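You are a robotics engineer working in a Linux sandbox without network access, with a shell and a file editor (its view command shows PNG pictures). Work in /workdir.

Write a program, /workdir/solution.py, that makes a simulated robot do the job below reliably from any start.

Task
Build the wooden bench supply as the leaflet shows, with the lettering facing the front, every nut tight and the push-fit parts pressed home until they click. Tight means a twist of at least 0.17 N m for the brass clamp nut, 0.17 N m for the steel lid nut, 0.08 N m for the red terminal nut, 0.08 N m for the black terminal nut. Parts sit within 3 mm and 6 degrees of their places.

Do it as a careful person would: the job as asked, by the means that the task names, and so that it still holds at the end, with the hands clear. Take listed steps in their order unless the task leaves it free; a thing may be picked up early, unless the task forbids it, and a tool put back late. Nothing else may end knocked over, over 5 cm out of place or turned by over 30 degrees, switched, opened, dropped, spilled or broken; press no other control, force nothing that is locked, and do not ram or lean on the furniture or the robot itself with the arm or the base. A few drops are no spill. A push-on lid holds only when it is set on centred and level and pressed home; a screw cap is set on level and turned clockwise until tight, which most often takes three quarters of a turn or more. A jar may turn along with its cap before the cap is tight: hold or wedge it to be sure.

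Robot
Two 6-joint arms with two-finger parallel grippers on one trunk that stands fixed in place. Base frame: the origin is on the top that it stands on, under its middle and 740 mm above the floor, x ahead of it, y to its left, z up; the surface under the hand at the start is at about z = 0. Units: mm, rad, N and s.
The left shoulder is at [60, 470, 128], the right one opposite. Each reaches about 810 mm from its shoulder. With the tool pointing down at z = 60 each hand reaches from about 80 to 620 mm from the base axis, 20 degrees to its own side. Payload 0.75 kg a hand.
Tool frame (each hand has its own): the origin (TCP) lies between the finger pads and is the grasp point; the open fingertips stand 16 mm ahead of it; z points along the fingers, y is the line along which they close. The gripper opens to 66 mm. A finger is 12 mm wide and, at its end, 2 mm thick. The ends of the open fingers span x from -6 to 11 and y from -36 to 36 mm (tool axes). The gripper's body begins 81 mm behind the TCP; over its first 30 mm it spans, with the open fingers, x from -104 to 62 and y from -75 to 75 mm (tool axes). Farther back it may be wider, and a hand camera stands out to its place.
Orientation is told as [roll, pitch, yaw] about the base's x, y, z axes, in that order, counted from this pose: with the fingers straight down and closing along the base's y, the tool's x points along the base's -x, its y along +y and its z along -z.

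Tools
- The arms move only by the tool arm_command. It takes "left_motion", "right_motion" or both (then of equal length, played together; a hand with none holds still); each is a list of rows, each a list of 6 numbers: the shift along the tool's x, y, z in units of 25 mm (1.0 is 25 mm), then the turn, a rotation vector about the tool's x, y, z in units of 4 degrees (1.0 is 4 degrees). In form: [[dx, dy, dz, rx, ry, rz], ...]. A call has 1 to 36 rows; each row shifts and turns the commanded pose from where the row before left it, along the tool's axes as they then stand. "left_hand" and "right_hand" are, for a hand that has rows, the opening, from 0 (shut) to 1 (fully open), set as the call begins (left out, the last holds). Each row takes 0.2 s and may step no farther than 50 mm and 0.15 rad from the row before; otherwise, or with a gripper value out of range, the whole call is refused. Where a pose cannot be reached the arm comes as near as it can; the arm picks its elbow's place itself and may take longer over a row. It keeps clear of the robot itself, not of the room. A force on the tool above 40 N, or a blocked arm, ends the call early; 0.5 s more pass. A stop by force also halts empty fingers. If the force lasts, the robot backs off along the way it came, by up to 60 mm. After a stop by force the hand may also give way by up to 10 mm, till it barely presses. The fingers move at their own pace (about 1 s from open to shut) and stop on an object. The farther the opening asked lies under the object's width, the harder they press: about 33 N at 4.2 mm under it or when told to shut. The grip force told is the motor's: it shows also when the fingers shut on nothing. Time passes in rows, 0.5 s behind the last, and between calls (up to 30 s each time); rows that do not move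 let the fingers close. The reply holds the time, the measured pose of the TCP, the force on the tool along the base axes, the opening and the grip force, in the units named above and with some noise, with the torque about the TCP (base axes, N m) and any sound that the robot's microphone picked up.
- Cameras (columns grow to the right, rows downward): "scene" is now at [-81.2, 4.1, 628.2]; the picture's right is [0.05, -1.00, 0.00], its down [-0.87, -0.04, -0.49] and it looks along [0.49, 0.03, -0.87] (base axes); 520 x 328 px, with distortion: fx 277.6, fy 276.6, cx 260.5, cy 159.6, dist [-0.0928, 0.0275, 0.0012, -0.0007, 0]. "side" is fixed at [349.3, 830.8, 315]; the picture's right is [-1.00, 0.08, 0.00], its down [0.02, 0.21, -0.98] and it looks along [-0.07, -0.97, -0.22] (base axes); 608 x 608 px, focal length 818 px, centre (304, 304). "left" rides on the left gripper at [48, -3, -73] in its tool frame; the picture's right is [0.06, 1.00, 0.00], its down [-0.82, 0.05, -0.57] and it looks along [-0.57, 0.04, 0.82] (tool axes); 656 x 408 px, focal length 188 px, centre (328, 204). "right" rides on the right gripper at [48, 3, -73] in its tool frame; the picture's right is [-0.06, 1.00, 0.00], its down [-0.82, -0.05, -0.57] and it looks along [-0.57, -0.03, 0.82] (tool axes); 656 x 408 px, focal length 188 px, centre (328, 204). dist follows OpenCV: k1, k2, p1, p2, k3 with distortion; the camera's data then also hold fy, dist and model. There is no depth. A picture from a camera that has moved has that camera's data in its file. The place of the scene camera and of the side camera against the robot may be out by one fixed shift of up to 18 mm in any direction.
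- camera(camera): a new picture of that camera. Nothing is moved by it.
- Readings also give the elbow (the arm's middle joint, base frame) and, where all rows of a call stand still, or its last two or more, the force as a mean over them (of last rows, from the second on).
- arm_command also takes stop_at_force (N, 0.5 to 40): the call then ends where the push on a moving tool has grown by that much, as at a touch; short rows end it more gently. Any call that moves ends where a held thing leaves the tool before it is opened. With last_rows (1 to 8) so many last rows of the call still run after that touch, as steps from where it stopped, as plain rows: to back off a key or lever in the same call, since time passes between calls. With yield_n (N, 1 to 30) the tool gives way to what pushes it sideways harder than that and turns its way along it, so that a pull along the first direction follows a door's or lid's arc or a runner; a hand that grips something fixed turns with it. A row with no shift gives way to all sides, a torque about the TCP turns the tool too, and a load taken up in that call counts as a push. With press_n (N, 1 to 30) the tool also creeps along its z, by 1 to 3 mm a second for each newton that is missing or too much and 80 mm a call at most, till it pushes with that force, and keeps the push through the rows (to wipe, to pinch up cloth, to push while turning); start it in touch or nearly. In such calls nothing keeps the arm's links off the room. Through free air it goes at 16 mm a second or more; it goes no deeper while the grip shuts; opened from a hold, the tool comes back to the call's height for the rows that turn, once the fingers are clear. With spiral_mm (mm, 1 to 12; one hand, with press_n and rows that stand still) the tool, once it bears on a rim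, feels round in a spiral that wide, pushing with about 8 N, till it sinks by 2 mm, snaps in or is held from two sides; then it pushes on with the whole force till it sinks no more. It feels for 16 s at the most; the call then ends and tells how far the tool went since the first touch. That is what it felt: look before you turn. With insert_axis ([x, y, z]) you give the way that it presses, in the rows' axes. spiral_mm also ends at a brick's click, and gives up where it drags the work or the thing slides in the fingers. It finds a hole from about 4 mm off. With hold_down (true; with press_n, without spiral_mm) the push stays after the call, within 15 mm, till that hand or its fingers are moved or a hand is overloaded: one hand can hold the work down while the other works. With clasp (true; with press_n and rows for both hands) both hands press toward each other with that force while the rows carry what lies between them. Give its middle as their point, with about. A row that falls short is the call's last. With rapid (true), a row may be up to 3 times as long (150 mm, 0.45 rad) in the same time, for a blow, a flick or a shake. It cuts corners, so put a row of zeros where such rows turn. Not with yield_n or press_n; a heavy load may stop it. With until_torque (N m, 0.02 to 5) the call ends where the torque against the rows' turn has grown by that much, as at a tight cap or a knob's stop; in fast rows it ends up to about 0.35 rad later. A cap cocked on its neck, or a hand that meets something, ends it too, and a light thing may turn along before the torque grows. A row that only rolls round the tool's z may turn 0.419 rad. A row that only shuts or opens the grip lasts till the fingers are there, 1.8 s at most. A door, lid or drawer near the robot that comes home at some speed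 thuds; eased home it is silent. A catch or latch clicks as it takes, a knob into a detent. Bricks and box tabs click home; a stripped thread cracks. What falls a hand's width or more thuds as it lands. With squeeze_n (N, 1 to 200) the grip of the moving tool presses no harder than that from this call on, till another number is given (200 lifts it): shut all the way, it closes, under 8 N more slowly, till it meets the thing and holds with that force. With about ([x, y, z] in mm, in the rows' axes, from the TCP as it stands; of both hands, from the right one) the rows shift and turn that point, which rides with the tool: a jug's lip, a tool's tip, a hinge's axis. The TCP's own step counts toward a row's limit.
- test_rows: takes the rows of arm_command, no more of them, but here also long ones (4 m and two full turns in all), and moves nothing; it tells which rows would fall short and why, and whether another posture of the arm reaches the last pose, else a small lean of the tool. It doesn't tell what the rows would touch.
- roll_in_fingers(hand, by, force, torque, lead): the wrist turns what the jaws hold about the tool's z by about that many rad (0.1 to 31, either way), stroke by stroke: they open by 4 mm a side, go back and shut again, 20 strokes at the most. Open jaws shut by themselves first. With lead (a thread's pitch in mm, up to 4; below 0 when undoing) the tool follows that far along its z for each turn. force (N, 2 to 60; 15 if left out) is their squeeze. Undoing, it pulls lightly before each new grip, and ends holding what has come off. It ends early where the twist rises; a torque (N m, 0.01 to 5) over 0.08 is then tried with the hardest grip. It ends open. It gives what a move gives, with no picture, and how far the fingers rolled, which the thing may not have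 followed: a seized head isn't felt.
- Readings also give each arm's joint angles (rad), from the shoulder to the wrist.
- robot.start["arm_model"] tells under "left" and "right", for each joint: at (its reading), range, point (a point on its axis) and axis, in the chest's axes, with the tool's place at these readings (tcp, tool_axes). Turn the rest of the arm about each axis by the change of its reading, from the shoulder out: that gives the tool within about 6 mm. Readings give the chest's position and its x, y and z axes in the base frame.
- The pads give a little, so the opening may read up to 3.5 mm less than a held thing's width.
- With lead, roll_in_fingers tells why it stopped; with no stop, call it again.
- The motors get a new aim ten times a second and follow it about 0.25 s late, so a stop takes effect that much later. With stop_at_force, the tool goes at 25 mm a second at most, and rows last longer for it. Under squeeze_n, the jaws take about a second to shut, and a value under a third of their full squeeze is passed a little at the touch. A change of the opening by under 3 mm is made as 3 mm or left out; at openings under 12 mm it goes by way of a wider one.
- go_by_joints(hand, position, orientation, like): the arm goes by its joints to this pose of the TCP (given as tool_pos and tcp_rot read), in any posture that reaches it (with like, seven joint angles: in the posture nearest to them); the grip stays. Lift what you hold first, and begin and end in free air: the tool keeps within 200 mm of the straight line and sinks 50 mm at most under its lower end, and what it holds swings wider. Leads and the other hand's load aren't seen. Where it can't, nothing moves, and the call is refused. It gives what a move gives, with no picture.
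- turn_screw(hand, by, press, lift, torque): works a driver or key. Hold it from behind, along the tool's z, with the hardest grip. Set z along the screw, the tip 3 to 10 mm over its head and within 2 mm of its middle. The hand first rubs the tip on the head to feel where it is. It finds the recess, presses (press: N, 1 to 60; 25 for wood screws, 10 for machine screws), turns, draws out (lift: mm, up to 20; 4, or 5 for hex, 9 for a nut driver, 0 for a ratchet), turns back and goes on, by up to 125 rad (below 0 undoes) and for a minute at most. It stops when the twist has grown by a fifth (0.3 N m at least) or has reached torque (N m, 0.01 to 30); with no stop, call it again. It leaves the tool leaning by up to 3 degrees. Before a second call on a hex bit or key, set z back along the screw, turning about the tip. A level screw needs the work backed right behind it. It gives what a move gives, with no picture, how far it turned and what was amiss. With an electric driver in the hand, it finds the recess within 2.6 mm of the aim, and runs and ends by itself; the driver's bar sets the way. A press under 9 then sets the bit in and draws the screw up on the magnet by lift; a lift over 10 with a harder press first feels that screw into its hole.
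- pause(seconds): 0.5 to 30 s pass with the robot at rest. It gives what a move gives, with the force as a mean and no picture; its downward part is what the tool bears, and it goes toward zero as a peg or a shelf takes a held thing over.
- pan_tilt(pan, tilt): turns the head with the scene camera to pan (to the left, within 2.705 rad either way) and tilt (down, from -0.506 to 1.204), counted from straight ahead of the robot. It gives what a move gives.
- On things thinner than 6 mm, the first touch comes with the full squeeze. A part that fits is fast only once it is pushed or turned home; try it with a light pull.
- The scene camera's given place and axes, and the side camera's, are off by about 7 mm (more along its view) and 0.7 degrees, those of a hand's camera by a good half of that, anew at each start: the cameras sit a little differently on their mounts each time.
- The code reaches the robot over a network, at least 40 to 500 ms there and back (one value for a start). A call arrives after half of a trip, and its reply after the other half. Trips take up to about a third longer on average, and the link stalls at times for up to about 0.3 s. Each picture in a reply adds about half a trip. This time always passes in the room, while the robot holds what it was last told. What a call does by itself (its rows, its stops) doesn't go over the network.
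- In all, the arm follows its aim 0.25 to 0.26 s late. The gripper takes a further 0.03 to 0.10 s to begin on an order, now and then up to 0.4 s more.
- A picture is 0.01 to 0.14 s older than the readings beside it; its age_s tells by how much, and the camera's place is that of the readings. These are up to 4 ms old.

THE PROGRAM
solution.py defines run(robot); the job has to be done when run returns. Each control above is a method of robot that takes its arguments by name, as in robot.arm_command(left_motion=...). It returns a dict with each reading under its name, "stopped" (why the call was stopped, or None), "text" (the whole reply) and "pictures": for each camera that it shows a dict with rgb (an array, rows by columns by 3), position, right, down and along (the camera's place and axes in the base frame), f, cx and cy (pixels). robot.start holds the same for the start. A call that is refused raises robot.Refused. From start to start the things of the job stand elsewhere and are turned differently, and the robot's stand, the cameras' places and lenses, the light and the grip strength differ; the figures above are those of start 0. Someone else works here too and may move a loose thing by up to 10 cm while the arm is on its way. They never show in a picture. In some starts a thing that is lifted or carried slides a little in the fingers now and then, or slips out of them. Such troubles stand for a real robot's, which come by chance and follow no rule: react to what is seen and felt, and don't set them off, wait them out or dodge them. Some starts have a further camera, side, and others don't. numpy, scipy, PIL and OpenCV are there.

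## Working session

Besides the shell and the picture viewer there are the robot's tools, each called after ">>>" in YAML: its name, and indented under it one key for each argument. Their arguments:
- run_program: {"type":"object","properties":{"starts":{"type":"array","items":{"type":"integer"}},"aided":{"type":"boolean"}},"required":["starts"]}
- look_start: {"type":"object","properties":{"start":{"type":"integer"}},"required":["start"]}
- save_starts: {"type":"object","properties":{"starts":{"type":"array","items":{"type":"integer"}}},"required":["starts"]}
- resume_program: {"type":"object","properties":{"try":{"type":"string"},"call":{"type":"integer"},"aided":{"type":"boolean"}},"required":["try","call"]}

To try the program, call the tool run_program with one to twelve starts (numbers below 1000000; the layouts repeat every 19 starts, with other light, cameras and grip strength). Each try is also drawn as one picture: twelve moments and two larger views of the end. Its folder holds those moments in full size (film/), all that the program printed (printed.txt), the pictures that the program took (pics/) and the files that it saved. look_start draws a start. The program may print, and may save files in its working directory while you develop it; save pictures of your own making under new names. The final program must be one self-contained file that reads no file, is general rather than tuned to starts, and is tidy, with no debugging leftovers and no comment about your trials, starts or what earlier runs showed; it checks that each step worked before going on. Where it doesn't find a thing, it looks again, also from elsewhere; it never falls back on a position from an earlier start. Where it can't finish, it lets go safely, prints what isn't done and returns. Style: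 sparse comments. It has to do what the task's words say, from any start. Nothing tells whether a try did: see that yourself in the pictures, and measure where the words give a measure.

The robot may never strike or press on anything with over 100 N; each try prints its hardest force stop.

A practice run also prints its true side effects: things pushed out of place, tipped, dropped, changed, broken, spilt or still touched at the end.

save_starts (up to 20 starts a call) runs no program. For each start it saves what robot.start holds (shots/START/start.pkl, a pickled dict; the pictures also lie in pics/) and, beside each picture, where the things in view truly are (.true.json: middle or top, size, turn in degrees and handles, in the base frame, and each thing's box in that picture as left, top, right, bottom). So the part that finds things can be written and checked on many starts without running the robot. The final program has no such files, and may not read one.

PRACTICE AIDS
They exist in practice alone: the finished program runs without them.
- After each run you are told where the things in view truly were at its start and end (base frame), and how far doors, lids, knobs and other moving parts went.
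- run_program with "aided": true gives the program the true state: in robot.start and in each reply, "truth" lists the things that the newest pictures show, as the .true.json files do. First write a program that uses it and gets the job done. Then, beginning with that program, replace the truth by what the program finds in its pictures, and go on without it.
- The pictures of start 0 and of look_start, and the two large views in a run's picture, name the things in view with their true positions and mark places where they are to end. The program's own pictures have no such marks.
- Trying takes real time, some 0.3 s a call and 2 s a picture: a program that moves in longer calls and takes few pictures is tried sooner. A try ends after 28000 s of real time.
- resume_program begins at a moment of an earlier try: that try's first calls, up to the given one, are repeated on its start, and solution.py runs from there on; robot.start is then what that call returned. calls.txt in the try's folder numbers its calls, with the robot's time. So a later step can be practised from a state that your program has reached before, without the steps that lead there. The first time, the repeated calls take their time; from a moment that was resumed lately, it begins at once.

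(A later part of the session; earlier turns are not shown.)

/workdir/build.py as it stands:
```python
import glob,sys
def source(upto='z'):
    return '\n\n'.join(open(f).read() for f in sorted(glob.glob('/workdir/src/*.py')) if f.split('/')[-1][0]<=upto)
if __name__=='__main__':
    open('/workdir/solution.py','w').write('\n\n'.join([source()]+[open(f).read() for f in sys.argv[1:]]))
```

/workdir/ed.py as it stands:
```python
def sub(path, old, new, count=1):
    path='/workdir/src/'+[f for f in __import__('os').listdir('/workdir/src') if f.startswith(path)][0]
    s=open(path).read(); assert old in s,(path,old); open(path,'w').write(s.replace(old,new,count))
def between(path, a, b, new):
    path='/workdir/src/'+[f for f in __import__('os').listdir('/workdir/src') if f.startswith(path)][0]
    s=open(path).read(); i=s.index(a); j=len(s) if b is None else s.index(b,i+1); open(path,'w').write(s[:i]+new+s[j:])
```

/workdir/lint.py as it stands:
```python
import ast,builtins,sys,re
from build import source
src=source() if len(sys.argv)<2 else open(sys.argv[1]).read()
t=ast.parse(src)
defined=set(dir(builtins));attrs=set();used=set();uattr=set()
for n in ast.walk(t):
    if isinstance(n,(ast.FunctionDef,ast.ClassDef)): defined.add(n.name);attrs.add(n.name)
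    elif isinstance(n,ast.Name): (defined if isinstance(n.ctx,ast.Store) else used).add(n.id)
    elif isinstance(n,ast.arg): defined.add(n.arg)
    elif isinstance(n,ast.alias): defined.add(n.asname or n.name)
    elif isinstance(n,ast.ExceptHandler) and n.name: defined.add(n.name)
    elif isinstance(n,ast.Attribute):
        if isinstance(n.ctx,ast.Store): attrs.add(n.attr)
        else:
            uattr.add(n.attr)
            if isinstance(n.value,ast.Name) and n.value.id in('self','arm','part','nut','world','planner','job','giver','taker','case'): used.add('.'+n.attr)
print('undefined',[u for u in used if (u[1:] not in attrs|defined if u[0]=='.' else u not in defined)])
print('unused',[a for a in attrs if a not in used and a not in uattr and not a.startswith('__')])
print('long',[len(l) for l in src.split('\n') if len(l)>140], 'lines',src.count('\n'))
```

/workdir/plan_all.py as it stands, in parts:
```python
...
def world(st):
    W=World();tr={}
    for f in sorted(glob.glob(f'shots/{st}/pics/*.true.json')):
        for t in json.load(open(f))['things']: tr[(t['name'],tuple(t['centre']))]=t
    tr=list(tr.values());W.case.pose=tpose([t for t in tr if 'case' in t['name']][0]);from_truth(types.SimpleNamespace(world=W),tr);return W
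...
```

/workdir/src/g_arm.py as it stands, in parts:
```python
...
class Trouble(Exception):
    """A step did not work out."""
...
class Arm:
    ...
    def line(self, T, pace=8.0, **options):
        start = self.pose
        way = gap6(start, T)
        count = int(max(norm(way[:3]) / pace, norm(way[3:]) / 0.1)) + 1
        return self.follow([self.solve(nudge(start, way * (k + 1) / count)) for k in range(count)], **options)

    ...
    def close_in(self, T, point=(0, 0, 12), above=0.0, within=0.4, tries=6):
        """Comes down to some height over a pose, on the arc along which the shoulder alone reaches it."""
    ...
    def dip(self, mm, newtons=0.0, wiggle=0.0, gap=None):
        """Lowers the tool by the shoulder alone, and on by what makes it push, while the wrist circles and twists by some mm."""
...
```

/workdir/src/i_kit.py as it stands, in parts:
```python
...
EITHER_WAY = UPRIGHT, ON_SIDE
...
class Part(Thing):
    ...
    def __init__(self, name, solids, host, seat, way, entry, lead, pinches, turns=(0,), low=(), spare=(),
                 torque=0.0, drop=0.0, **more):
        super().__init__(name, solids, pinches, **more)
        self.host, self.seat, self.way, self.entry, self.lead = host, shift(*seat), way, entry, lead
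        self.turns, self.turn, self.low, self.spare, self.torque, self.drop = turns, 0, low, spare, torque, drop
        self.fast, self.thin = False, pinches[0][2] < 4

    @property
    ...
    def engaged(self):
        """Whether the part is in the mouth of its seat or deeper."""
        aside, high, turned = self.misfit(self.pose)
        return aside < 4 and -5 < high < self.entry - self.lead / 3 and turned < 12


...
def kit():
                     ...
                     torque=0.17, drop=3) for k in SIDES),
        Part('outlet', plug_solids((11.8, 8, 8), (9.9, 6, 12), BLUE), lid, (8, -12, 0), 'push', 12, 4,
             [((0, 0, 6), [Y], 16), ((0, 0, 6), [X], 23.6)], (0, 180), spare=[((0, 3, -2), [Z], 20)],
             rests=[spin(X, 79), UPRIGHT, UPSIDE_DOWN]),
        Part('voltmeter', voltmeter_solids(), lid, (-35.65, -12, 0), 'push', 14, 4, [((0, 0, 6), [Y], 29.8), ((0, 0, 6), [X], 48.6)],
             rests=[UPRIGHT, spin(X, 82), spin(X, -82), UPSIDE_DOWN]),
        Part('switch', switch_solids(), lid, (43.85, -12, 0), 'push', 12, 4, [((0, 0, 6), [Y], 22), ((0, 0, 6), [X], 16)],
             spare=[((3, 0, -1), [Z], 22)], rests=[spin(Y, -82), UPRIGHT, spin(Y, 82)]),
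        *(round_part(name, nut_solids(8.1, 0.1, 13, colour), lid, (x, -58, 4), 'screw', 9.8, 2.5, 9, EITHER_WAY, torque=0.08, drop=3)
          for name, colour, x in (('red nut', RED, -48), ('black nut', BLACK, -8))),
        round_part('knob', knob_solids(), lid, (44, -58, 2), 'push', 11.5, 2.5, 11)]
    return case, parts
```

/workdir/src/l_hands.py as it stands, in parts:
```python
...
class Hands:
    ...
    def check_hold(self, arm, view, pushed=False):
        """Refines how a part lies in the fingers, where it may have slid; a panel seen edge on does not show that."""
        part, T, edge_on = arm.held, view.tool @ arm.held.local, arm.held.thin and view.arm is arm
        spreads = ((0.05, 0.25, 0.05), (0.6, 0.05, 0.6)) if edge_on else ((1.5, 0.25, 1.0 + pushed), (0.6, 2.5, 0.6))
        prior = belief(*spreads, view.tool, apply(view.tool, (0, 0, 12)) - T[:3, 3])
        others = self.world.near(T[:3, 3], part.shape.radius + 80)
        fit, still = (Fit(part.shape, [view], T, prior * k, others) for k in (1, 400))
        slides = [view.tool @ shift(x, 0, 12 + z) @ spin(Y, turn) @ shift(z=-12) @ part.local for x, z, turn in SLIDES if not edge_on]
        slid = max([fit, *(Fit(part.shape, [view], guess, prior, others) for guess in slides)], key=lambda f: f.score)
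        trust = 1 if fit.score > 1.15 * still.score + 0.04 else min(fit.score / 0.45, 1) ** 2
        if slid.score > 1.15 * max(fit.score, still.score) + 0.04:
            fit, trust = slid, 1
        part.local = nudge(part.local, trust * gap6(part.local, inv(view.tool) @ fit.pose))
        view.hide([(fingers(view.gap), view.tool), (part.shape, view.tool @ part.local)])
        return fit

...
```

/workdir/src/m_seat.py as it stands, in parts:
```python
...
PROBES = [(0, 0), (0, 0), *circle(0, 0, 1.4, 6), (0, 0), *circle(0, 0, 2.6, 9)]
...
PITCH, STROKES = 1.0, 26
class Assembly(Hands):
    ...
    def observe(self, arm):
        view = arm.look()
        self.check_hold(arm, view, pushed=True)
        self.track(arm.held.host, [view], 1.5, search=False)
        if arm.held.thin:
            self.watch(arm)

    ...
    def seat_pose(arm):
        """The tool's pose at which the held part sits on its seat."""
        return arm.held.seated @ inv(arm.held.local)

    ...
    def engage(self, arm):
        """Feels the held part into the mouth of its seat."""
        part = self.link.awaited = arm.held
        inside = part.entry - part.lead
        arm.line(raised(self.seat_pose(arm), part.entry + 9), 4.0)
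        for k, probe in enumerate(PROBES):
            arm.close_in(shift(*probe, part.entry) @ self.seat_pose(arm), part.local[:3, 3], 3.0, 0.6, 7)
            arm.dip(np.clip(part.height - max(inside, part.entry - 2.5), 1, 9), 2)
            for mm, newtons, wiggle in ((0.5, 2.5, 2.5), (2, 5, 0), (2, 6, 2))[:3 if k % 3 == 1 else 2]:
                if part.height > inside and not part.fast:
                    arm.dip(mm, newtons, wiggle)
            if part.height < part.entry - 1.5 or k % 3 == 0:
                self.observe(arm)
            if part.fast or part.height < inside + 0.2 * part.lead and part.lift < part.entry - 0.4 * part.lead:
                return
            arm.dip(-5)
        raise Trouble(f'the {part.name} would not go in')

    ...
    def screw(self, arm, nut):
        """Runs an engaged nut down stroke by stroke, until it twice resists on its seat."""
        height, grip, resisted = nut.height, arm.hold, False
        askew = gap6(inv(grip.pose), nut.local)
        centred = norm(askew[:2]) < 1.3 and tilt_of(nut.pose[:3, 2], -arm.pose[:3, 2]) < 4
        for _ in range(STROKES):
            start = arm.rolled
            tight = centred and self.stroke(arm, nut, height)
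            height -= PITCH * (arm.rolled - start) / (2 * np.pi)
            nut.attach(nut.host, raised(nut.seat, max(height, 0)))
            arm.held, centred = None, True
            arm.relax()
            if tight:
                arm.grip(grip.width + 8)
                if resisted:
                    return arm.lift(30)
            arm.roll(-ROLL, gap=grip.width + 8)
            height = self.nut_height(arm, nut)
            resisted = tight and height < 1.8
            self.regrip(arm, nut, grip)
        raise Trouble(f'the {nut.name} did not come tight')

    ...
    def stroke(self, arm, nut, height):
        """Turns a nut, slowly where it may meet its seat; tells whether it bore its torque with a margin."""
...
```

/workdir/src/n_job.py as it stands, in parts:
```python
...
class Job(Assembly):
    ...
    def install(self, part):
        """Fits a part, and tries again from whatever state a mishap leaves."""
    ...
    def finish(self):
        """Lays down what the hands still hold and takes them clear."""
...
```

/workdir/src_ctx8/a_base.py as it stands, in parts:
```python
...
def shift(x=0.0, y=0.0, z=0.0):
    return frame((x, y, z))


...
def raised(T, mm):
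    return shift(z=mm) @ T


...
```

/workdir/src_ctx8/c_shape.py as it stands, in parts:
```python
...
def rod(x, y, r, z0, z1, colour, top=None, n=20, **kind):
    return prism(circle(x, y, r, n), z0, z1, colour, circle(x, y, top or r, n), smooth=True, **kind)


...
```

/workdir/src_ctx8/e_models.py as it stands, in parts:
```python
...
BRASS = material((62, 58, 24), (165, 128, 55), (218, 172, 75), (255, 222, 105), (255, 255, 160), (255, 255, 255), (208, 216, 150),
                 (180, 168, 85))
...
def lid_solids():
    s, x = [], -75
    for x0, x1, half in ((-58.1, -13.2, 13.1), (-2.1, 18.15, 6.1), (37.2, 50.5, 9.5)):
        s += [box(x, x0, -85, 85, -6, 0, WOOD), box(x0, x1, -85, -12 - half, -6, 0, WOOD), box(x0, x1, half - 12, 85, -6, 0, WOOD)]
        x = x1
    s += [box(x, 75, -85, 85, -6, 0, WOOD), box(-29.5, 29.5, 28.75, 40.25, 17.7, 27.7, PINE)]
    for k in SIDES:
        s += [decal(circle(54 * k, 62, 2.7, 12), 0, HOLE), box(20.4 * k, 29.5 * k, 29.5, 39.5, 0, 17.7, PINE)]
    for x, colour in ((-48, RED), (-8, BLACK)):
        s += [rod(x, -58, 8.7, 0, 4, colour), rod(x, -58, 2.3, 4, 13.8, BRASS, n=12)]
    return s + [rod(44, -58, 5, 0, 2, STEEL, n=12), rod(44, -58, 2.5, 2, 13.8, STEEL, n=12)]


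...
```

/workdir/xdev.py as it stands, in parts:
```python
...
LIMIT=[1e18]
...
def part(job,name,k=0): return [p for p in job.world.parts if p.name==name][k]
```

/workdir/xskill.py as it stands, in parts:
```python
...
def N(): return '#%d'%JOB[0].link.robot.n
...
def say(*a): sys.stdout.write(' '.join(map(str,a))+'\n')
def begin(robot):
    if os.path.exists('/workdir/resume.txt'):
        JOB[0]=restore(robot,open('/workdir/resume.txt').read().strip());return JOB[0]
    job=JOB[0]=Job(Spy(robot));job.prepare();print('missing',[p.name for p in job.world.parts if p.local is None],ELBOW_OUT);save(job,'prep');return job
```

```bash
cd /workdir && cat > t.py <<'E'
from ed import *
sub('e_',"rod(x, -58, 2.3, 4, 13.8, BRASS, n=12)","rod(x, -58, 2.3, 4, 14.3, BRASS, n=12)")
sub('i_',"lid, (x, -58, 4), 'screw', 9.8, 2.5, 9, EITHER_WAY, torque=0.08, drop=3)","lid, (x, -58, 9.3), 'screw', 5.2, 1, 9, EITHER_WAY, torque=0.08, drop=5)")
sub('i_',"-5 < high < self.entry - self.lead / 3 and","-5 < high < self.inside + self.lead / 2 and")
sub('i_',"        self.fast, self.thin = False, pinches[0][2] < 4\n","        self.fast, self.thin, self.inside = False, pinches[0][2] < 4, max(entry - 0.8 * lead, drop + 1.5)\n")
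between('m_',"        inside = part.entry - part.lead\n","        raise Trouble(f'the {part.name} would not go in')",'''        deep = part.entry - part.lead
        arm.line(raised(self.seat_pose(arm), part.entry + 9), 4.0)
        for k, probe in enumerate(PROBES):
            arm.close_in(shift(*probe, part.entry) @ self.seat_pose(arm), part.local[:3, 3], 3.0, 0.6, 7)
            arm.dip(np.clip(part.height - max(deep, part.entry - 2.5), 1, 9), 2)
            for mm, newtons, wiggle in ((0.5, 2.5, 2.5), (2, 5, 0), (2, 6, 2))[:3 if k % 3 == 1 else 2]:
                if part.height > deep and not part.fast:
                    arm.dip(mm, newtons, wiggle)
            if part.height < max(part.entry - 1.5, part.inside + 1) or k % 3 == 0:
                self.observe(arm)
            if part.fast or part.height < part.inside and part.lift < part.inside + max(0.4 * part.lead, 0.8):
                return
            arm.dip(-5)
''')
sub('l_',"""        spreads = ((0.05, 0.25, 0.05), (0.6, 0.05, 0.6)) if edge_on else ((1.5, 0.25, 1.0 + pushed), (0.6, 2.5, 0.6))
""","""        tilt = 1.0 if part.way == 'screw' else 2.5
        spreads = ((0.05, 0.25, 0.05), (0.6, 0.05, 0.6)) if edge_on else ((1.5, 0.25, 1.0 + pushed), (0.6, tilt, 0.6))
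""")
sub('m_',"""        for _ in range(STROKES):
            start = arm.rolled
            tight = centred and self.stroke(arm, nut, height)
""","""        for k in range(STROKES):
            start = arm.rolled
            if k > 2 and height > nut.drop - 0.8:
                arm.dip(0.5, 4, 1.5, gap=0)
            tight = centred and self.stroke(arm, nut, height)
""")
E
python3 t.py; python3 lint.py; cat > e9.py <<'E'
SKIP=()
def run(robot):
    t0=time.time();job=begin(robot);LIMIT[0]=t0+5400
    for k,p in enumerate(job.world.parts):
        if not p.done and k not in SKIP:
            LIMIT[0]=min(time.time()+1200,t0+5400)
            try: job.install(p)
            except Exception as e:
                say(N(),p.name,type(e).__name__,'' if isinstance(e,(Trouble,Overtime)) else traceback.format_exc()[-400:]);return
    job.finish();say('built %.0f s'%(time.time()-t0))
E
python3 build.py xdev.py xskill.py e9.py; ls resume.txt
```

```text
undefined []
unused ['run']
long [141] lines 2352
ls: cannot access 'resume.txt': No such file or directory
```

>>> run_program:
  starts: [76,77,78,79,80,81,82,83]
  aided: true

```text
start 76: the program ran to its end; ended at 1863 s after 967 calls; force stops 0; side effects: ws nut1 is still touched; picture: runs/036_start76/film.png
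truly, at the start (base frame, mm): plywood supply case middle [278.0, -5.0, 46.0], turned -94.0 degrees; ring transformer middle [138.0, 317.0, 15.0], turned -79.0 degrees; steel clamp disc middle [223.0, 221.0, 18.0], turned -90.0 degrees; green regulator board middle [450.0, 2.0, 17.0], turned 12.0 degrees; cream front panel middle [433.0, 193.0, 36.0], turned -90.0 degrees; black back panel middle [478.0, 193.0, 36.0], turned -90.0 degrees; plywood supply lid middle [360.0, -185.0, 17.0], turned -91.0 degrees; brass clamp nut middle [314.0, 103.0, 8.0], turned -92.0 degrees; blue smoothing capacitor middle [403.0, 278.0, 11.0], turned 75.0 degrees; finned heat sink middle [303.0, 274.0, 9.0], turned -49.0 degrees; steel lid nut middle [459.0, 71.0, 8.0], turned -81.0 degrees; steel lid nut middle [416.0, -30.0, 8.0], turned -125.0 degrees; black panel voltmeter middle [363.0, -355.0, 12.0], turned -114.0 degrees; red rocker switch middle [273.0, -322.0, 8.0], turned 151.0 degrees; blue charging outlet middle [154.0, -74.0, 8.0], turned -159.0 degrees; white voltage knob middle [150.0, -363.0, 9.0], turned 122.0 degrees
truly, at the end (base frame, mm): plywood supply case middle [280.0, -2.0, 46.0], turned -94.0 degrees; ring transformer middle [322.0, -5.0, 28.0], turned -86.0 degrees; steel clamp disc middle [321.0, -5.0, 45.0], turned -96.0 degrees; green regulator board middle [244.0, 1.0, 28.0], turned -94.0 degrees; cream front panel middle [201.0, 4.0, 42.0], turned -94.0 degrees; black back panel middle [359.0, -8.0, 42.0], turned -94.0 degrees; plywood supply lid middle [279.0, -4.0, 89.0], turned -94.0 degrees; brass clamp nut middle [322.0, -6.0, 55.0], turned 86.0 degrees; blue smoothing capacitor middle [246.0, 23.0, 35.0], turned -93.0 degrees; finned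 heat sink middle [242.0, -23.0, 35.0], turned -95.0 degrees; steel lid nut middle [346.0, 47.0, 85.0], turned 20.0 degrees; steel lid nut middle [348.0, 46.0, 104.0], turned 123.0 degrees; black panel voltmeter middle [363.0, -355.0, 12.0], turned -114.0 degrees; red rocker switch middle [273.0, -322.0, 8.0], turned 151.0 degrees; blue charging outlet middle [154.0, -74.0, 8.0], turned -159.0 degrees; white voltage knob middle [150.0, -363.0, 9.0], turned 122.0 degrees
#967 lid nut Overtime

start 77: the program ran to its end; ended at 480 s after 235 calls; force stops 0; side effects: none; picture: runs/036_start77/film.png
truly, at the start (base frame, mm): plywood supply case middle [221.0, 48.0, 46.0], turned -84.0 degrees; ring transformer middle [334.0, 398.0, 15.0], turned -108.0 degrees; steel clamp disc middle [189.0, 278.0, 18.0], turned -88.0 degrees; green regulator board middle [173.0, 269.0, 26.0], turned 94.0 degrees; cream front panel middle [399.0, 258.0, 36.0], turned -88.0 degrees; black back panel middle [444.0, 259.0, 36.0], turned -88.0 degrees; plywood supply lid middle [325.0, -145.0, 17.0], turned -100.0 degrees; brass clamp nut middle [248.0, 161.0, 8.0], turned -90.0 degrees; blue smoothing capacitor middle [388.0, 64.0, 11.0], turned -18.0 degrees; finned heat sink middle [507.0, 304.0, 9.0], turned 140.0 degrees; steel lid nut middle [381.0, 157.0, 8.0], turned 78.0 degrees; steel lid nut middle [355.0, -11.0, 8.0], turned -7.0 degrees; black panel voltmeter middle [140.0, -73.0, 12.0], turned -20.0 degrees; red rocker switch middle [342.0, 91.0, 8.0], turned -105.0 degrees; blue charging outlet middle [232.0, -329.0, 8.0], turned -15.0 degrees; white voltage knob middle [73.0, -171.0, 9.0], turned -177.0 degrees
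truly, at the end (base frame, mm): plywood supply case middle [221.0, 48.0, 46.0], turned -84.0 degrees; ring transformer middle [263.0, 53.0, 28.0], turned -164.0 degrees; steel clamp disc middle [275.0, 441.0, 2.0], turned 2.0 degrees; green regulator board middle [284.0, 425.0, 10.0], turned -176.0 degrees; cream front panel middle [399.0, 258.0, 36.0], turned -88.0 degrees; black back panel middle [444.0, 259.0, 36.0], turned -88.0 degrees; plywood supply lid middle [325.0, -145.0, 17.0], turned -100.0 degrees; brass clamp nut middle [248.0, 161.0, 8.0], turned -90.0 degrees; blue smoothing capacitor middle [388.0, 64.0, 11.0], turned -18.0 degrees; finned heat sink middle [507.0, 304.0, 9.0], turned 140.0 degrees; steel lid nut middle [381.0, 157.0, 8.0], turned 78.0 degrees; steel lid nut middle [355.0, -11.0, 8.0], turned -7.0 degrees; black panel voltmeter middle [140.0, -73.0, 12.0], turned -20.0 degrees; red rocker switch middle [342.0, 91.0, 8.0], turned -105.0 degrees; blue charging outlet middle [232.0, -329.0, 8.0], turned -15.0 degrees; white voltage knob middle [73.0, -171.0, 9.0], turned -177.0 degrees
#235 disc Trouble

start 78: the program ran to its end; ended at 1358 s after 895 calls; force stops 0; side effects: none; picture: runs/036_start78/film.png
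truly, at the start (base frame, mm): plywood supply case middle [335.0, -59.0, 46.0], turned -89.0 degrees; ring transformer middle [138.0, -23.0, 15.0], turned -125.0 degrees; steel clamp disc middle [273.0, 171.0, 18.0], turned -90.0 degrees; green regulator board middle [379.0, 262.0, 8.0], turned 98.0 degrees; cream front panel middle [483.0, 143.0, 36.0], turned -90.0 degrees; black back panel middle [528.0, 143.0, 36.0], turned -90.0 degrees; plywood supply lid middle [439.0, -287.0, 17.0], turned 134.0 degrees; brass clamp nut middle [321.0, 53.0, 8.0], turned -92.0 degrees; blue smoothing capacitor middle [220.0, 227.0, 11.0], turned 53.0 degrees; finned heat sink middle [416.0, 58.0, 9.0], turned 179.0 degrees; steel lid nut middle [469.0, -116.0, 8.0], turned 95.0 degrees; steel lid nut middle [494.0, -26.0, 8.0], turned 37.0 degrees; black panel voltmeter middle [138.0, -154.0, 12.0], turned 170.0 degrees; red rocker switch middle [84.0, -257.0, 8.0], turned 71.0 degrees; blue charging outlet middle [155.0, -213.0, 8.0], turned -60.0 degrees; white voltage knob middle [525.0, -109.0, 9.0], turned -29.0 degrees
truly, at the end (base frame, mm): plywood supply case middle [321.0, -94.0, 46.0], turned -89.0 degrees; ring transformer middle [363.0, -93.0, 28.0], turned -140.0 degrees; steel clamp disc middle [363.0, -92.0, 45.0], turned -94.0 degrees; green regulator board middle [285.0, -94.0, 28.0], turned -88.0 degrees; cream front panel middle [483.0, 143.0, 36.0], turned -90.0 degrees; black back panel middle [528.0, 143.0, 36.0], turned -90.0 degrees; plywood supply lid middle [439.0, -287.0, 17.0], turned 134.0 degrees; brass clamp nut middle [363.0, -93.0, 55.0], turned -80.0 degrees; blue smoothing capacitor middle [330.0, -62.0, 30.0], turned -88.0 degrees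; finned heat sink middle [285.0, -118.0, 35.0], turned -89.0 degrees; steel lid nut middle [469.0, -116.0, 8.0], turned 95.0 degrees; steel lid nut middle [494.0, -26.0, 8.0], turned 37.0 degrees; black panel voltmeter middle [138.0, -154.0, 12.0], turned 170.0 degrees; red rocker switch middle [84.0, -257.0, 8.0], turned 71.0 degrees; blue charging outlet middle [155.0, -213.0, 8.0], turned -60.0 degrees; white voltage knob middle [525.0, -109.0, 9.0], turned -29.0 degrees
#895 capacitor Trouble

start 79: the program ran to its end; ended at 1596 s after 1032 calls; force stops 0; side effects: none; picture: runs/036_start79/film.png
truly, at the start (base frame, mm): plywood supply case middle [335.0, 50.0, 46.0], turned -85.0 degrees; ring transformer middle [188.0, 86.0, 15.0], turned -100.0 degrees; steel clamp disc middle [277.0, 308.0, 18.0], turned -92.0 degrees; green regulator board middle [177.0, 235.0, 8.0], turned -12.0 degrees; cream front panel middle [486.0, 273.0, 36.0], turned -92.0 degrees; black back panel middle [531.0, 272.0, 36.0], turned -92.0 degrees; plywood supply lid middle [399.0, -144.0, 17.0], turned -91.0 degrees; brass clamp nut middle [297.0, 169.0, 8.0], turned -73.0 degrees; blue smoothing capacitor middle [443.0, 207.0, 15.0], turned -26.0 degrees; finned heat sink middle [208.0, 170.0, 9.0], turned -89.0 degrees; steel lid nut middle [463.0, 124.0, 8.0], turned -54.0 degrees; steel lid nut middle [485.0, 0.0, 8.0], turned -89.0 degrees; black panel voltmeter middle [268.0, -382.0, 12.0], turned 164.0 degrees; red rocker switch middle [246.0, -128.0, 8.0], turned -122.0 degrees; blue charging outlet middle [264.0, -264.0, 8.0], turned -74.0 degrees; white voltage knob middle [362.0, -305.0, 9.0], turned 52.0 degrees
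truly, at the end (base frame, mm): plywood supply case middle [321.0, 27.0, 46.0], turned -85.0 degrees; ring transformer middle [363.0, 31.0, 28.0], turned -129.0 degrees; steel clamp disc middle [363.0, 31.0, 45.0], turned -118.0 degrees; green regulator board middle [285.0, 24.0, 28.0], turned -85.0 degrees; cream front panel middle [486.0, 273.0, 36.0], turned -92.0 degrees; black back panel middle [531.0, 272.0, 36.0], turned -92.0 degrees; plywood supply lid middle [399.0, -144.0, 17.0], turned -91.0 degrees; brass clamp nut middle [363.0, 31.0, 55.0], turned 65.0 degrees; blue smoothing capacitor middle [331.0, 56.0, 30.0], turned -92.0 degrees; finned heat sink middle [287.0, 0.0, 35.0], turned -85.0 degrees; steel lid nut middle [463.0, 124.0, 8.0], turned -54.0 degrees; steel lid nut middle [485.0, 0.0, 8.0], turned -89.0 degrees; black panel voltmeter middle [268.0, -382.0, 12.0], turned 164.0 degrees; red rocker switch middle [246.0, -128.0, 8.0], turned -122.0 degrees; blue charging outlet middle [264.0, -264.0, 8.0], turned -74.0 degrees; white voltage knob middle [362.0, -305.0, 9.0], turned 52.0 degrees
#1032 capacitor Trouble

start 80: the program ran to its end; ended at 1707 s after 1082 calls; force stops 0; side effects: none; picture: runs/036_start80/film.png
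truly, at the start (base frame, mm): plywood supply case middle [331.0, -64.0, 46.0], turned -92.0 degrees; ring transformer middle [151.0, -17.0, 15.0], turned -96.0 degrees; steel clamp disc middle [273.0, 171.0, 18.0], turned -90.0 degrees; green regulator board middle [486.0, -106.0, 18.0], turned 67.0 degrees; cream front panel middle [483.0, 143.0, 36.0], turned -90.0 degrees; black back panel middle [528.0, 143.0, 36.0], turned -90.0 degrees; plywood supply lid middle [440.0, -276.0, 17.0], turned -179.0 degrees; brass clamp nut middle [385.0, 55.0, 8.0], turned -99.0 degrees; blue smoothing capacitor middle [180.0, 191.0, 11.0], turned 143.0 degrees; finned heat sink middle [266.0, 250.0, 9.0], turned 165.0 degrees; steel lid nut middle [480.0, 5.0, 8.0], turned -13.0 degrees; black panel voltmeter middle [93.0, -309.0, 12.0], turned 26.0 degrees; red rocker switch middle [227.0, -468.0, 8.0], turned -69.0 degrees; blue charging outlet middle [197.0, -162.0, 8.0], turned -141.0 degrees; white voltage knob middle [186.0, -228.0, 9.0], turned 73.0 degrees; red terminal nut middle [259.0, -172.0, 9.0], turned -143.0 degrees
truly, at the end (base frame, mm): plywood supply case middle [324.0, -77.0, 46.0], turned -90.0 degrees; ring transformer middle [366.0, -77.0, 28.0], turned -109.0 degrees; steel clamp disc middle [366.0, -77.0, 45.0], turned -133.0 degrees; green regulator board middle [288.0, -77.0, 28.0], turned -90.0 degrees; cream front panel middle [483.0, 143.0, 36.0], turned -90.0 degrees; black back panel middle [528.0, 143.0, 36.0], turned -90.0 degrees; plywood supply lid middle [440.0, -276.0, 17.0], turned -179.0 degrees; brass clamp nut middle [366.0, -77.0, 55.0], turned 68.0 degrees; blue smoothing capacitor middle [331.0, -53.0, 30.0], turned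 -55.0 degrees; finned heat sink middle [288.0, -101.0, 35.0], turned -90.0 degrees; steel lid nut middle [480.0, 5.0, 8.0], turned -13.0 degrees; steel lid nut middle [462.0, -134.0, 8.0], turned -162.0 degrees; black panel voltmeter middle [93.0, -309.0, 12.0], turned 26.0 degrees; red rocker switch middle [227.0, -468.0, 8.0], turned -69.0 degrees; blue charging outlet middle [197.0, -162.0, 8.0], turned -141.0 degrees; white voltage knob middle [186.0, -228.0, 9.0], turned 73.0 degrees
#1082 capacitor Trouble

start 81: the program ran to its end; ended at 1435 s after 884 calls; force stops 0; side effects: none; picture: runs/036_start81/film.png
truly, at the start (base frame, mm): plywood supply case middle [266.0, -36.0, 46.0], turned -88.0 degrees; ring transformer middle [121.0, 316.0, 15.0], turned -114.0 degrees; steel clamp disc middle [235.0, 213.0, 18.0], turned -91.0 degrees; green regulator board middle [125.0, 198.0, 8.0], turned -2.0 degrees; cream front panel middle [445.0, 181.0, 36.0], turned -91.0 degrees; black back panel middle [490.0, 180.0, 36.0], turned -91.0 degrees; plywood supply lid middle [396.0, -236.0, 17.0], turned -91.0 degrees; brass clamp nut middle [345.0, 82.0, 8.0], turned -170.0 degrees; blue smoothing capacitor middle [483.0, -25.0, 11.0], turned -45.0 degrees; finned heat sink middle [387.0, 287.0, 9.0], turned 76.0 degrees; steel lid nut middle [458.0, 61.0, 8.0], turned 24.0 degrees; steel lid nut middle [434.0, -91.0, 8.0], turned 120.0 degrees; black panel voltmeter middle [161.0, -356.0, 12.0], turned 1.0 degrees; red rocker switch middle [132.0, -79.0, 8.0], turned -154.0 degrees; blue charging outlet middle [256.0, -358.0, 8.0], turned 1.0 degrees; white voltage knob middle [426.0, 15.0, 9.0], turned -158.0 degrees
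truly, at the end (base frame, mm): plywood supply case middle [261.0, -33.0, 46.0], turned -88.0 degrees; ring transformer middle [303.0, -31.0, 28.0], turned 22.0 degrees; steel clamp disc middle [304.0, -31.0, 45.0], turned -91.0 degrees; green regulator board middle [225.0, -34.0, 28.0], turned -88.0 degrees; cream front panel middle [445.0, 181.0, 36.0], turned -91.0 degrees; black back panel middle [490.0, 180.0, 36.0], turned -91.0 degrees; plywood supply lid middle [396.0, -236.0, 17.0], turned -91.0 degrees; brass clamp nut middle [303.0, -31.0, 55.0], turned -15.0 degrees; blue smoothing capacitor middle [279.0, 1.0, 30.0], turned -98.0 degrees; finned heat sink middle [226.0, -58.0, 35.0], turned -88.0 degrees; steel lid nut middle [458.0, 61.0, 8.0], turned 24.0 degrees; steel lid nut middle [434.0, -91.0, 8.0], turned 120.0 degrees; black panel voltmeter middle [161.0, -356.0, 12.0], turned 1.0 degrees; red rocker switch middle [132.0, -79.0, 8.0], turned -154.0 degrees; blue charging outlet middle [256.0, -358.0, 8.0], turned 1.0 degrees; white voltage knob middle [426.0, 15.0, 9.0], turned -158.0 degrees
#884 capacitor Trouble

start 82: the program ran to its end; ended at 1688 s after 945 calls; force stops 0; side effects: none; picture: runs/036_start82/film.png
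truly, at the start (base frame, mm): plywood supply case middle [355.0, -65.0, 46.0], turned -95.0 degrees; ring transformer middle [182.0, 78.0, 15.0], turned -131.0 degrees; steel clamp disc middle [268.0, 190.0, 18.0], turned -91.0 degrees; green regulator board middle [424.0, 268.0, 11.0], turned -97.0 degrees; cream front panel middle [478.0, 159.0, 36.0], turned -91.0 degrees; black back panel middle [523.0, 158.0, 36.0], turned -91.0 degrees; plywood supply lid middle [385.0, -293.0, 17.0], turned -179.0 degrees; brass clamp nut middle [229.0, -16.0, 8.0], turned -72.0 degrees; blue smoothing capacitor middle [293.0, 259.0, 11.0], turned -127.0 degrees; finned heat sink middle [273.0, 104.0, 9.0], turned -40.0 degrees; steel lid nut middle [484.0, -79.0, 8.0], turned 9.0 degrees; steel lid nut middle [531.0, -51.0, 8.0], turned -76.0 degrees; black panel voltmeter middle [148.0, -199.0, 12.0], turned 113.0 degrees; red rocker switch middle [437.0, -441.0, 8.0], turned 96.0 degrees; blue charging outlet middle [239.0, -245.0, 8.0], turned -151.0 degrees; white voltage knob middle [89.0, -215.0, 9.0], turned 84.0 degrees
truly, at the end (base frame, mm): plywood supply case middle [337.0, -90.0, 46.0], turned -101.0 degrees; ring transformer middle [378.0, -98.0, 28.0], turned -157.0 degrees; steel clamp disc middle [378.0, -98.0, 45.0], turned 119.0 degrees; green regulator board middle [302.0, -83.0, 28.0], turned -101.0 degrees; cream front panel middle [478.0, 159.0, 36.0], turned -91.0 degrees; black back panel middle [523.0, 158.0, 36.0], turned -91.0 degrees; plywood supply lid middle [385.0, -293.0, 17.0], turned -179.0 degrees; brass clamp nut middle [378.0, -98.0, 55.0], turned 57.0 degrees; blue smoothing capacitor middle [361.0, -48.0, 30.0], turned 89.0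 degrees; finned heat sink middle [297.0, -107.0, 35.0], turned -100.0 degrees; steel lid nut middle [484.0, -79.0, 8.0], turned 9.0 degrees; steel lid nut middle [531.0, -51.0, 8.0], turned -76.0 degrees; black panel voltmeter middle [148.0, -199.0, 12.0], turned 113.0 degrees; red rocker switch middle [437.0, -441.0, 8.0], turned 96.0 degrees; blue charging outlet middle [239.0, -245.0, 8.0], turned -151.0 degrees; white voltage knob middle [89.0, -215.0, 9.0], turned 84.0 degrees
#945 capacitor Trouble

start 83: the program ran to its end; ended at 2305 s after 1190 calls; force stops 0; side effects: ws knob is still touched; picture: runs/036_start83/film.png
truly, at the start (base frame, mm): plywood supply case middle [301.0, -66.0, 46.0], turned -89.0 degrees; ring transformer middle [153.0, 69.0, 15.0], turned -88.0 degrees; steel clamp disc middle [245.0, 185.0, 18.0], turned -87.0 degrees; green regulator board middle [130.0, 174.0, 8.0], turned -130.0 degrees; cream front panel middle [456.0, 171.0, 36.0], turned -87.0 degrees; black back panel middle [501.0, 173.0, 36.0], turned -87.0 degrees; plywood supply lid middle [396.0, -333.0, 17.0], turned -87.0 degrees; brass clamp nut middle [238.0, 64.0, 8.0], turned 22.0 degrees; blue smoothing capacitor middle [191.0, 267.0, 11.0], turned -45.0 degrees; finned heat sink middle [259.0, 234.0, 9.0], turned 3.0 degrees; steel lid nut middle [384.0, 41.0, 8.0], turned 89.0 degrees; steel lid nut middle [375.0, -204.0, 8.0], turned -78.0 degrees; black panel voltmeter middle [227.0, -265.0, 12.0], turned 16.0 degrees; red rocker switch middle [305.0, -218.0, 8.0], turned -47.0 degrees; blue charging outlet middle [115.0, -353.0, 8.0], turned 114.0 degrees; white voltage knob middle [54.0, -68.0, 9.0], turned -142.0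 degrees
truly, at the end (base frame, mm): plywood supply case middle [302.0, -66.0, 46.0], turned -91.0 degrees; ring transformer middle [345.0, -67.0, 28.0], turned -104.0 degrees; steel clamp disc middle [344.0, -66.0, 45.0], turned -91.0 degrees; green regulator board middle [265.0, -65.0, 28.0], turned -91.0 degrees; cream front panel middle [223.0, -64.0, 42.0], turned -91.0 degrees; black back panel middle [381.0, -68.0, 42.0], turned -91.0 degrees; plywood supply lid middle [302.0, -66.0, 89.0], turned -91.0 degrees; brass clamp nut middle [344.0, -67.0, 55.0], turned 143.0 degrees; blue smoothing capacitor middle [266.0, -43.0, 35.0], turned -93.0 degrees; finned heat sink middle [265.0, -89.0, 35.0], turned -91.0 degrees; steel lid nut middle [384.0, 41.0, 8.0], turned 89.0 degrees; steel lid nut middle [365.0, -13.0, 86.0], turned 63.0 degrees; black panel voltmeter middle [227.0, -265.0, 12.0], turned 16.0 degrees; red rocker switch middle [305.0, -218.0, 8.0], turned -47.0 degrees; blue charging outlet middle [115.0, -353.0, 8.0], turned 114.0 degrees; white voltage knob middle [364.0, -120.0, 101.0], turned -124.0 degrees
#1190 lid nut Overtime
```

```bash
cd /workdir && ls && wc -l src/*.py && ls runs | tail -12 && cat runs/036_start78/sum.txt
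```

```text
__pycache__
an1.py
an2.py
an3.py
ba0.py
build.py
cal.py
cal0.py
cols.py
cols2.py
dall.sh
data.py
det.py
dev.py
e1.py
e2.py
e3.py
e4.py
e5.py
e6.py
e7.py
e8.py
e9.py
ed.py
fing0.py
fing1.py
fitall.py
fitcase.py
fitcase2.py
geo.py
jl.py
lint.py
m_old.txt
mont.py
nt.sh
off.py
pall.sh
pics
plan_all.py
plot.py
rd.py
rd2.py
rec.py
res.sh
runs
shots
show.py
solution.py
src
src_ctx5
src_ctx6
src_ctx7
src_ctx8
src_old
start0
t.py
tools_truth.py
tq.py
tq2.py
tq3.py
tq4.py
up.py
v
xdev.py
xlib.py
xskill.py
    82 src/a_base.py
    87 src/b_kin.py
   110 src/c_shape.py
   196 src/d_view.py
   145 src/e_models.py
   123 src/f_find.py
   237 src/g_arm.py
   113 src/h_calib.py
   140 src/i_kit.py
   108 src/j_world.py
   111 src/j_zfind.py
   253 src/k_plan.py
   290 src/l_hands.py
   224 src/m_seat.py
   105 src/n_job.py
  2324 total
034_start50
034_start53
035_start57
035_start65
036_start76
036_start77
036_start78
036_start79
036_start80
036_start81
036_start82
036_start83
#174 transformer  true -0 0 -0 yaw - tilt 0 88s press1
#215 disc  true -0 0 -0 yaw - tilt 0 94s
#352 brass nut  true -0 0 -0 yaw - tilt 0 321s fetch2 put_down1 stroke8
#435 board  true 0 -0 1 yaw 0 tilt 2 132s press2
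#489 heat sink snap true -1 0 -0 yaw 0 tilt 0 80s
#544 capacitor TROUBLE the capacitor is not on its seat
#602 capacitor TROUBLE the capacitor was not found
#660 capacitor TROUBLE the capacitor was not found
#718 capacitor TROUBLE the capacitor was not found
#776 capacitor TROUBLE the capacitor was not found
#834 capacitor TROUBLE the capacitor was not found
#892 capacitor TROUBLE the capacitor was not found
```

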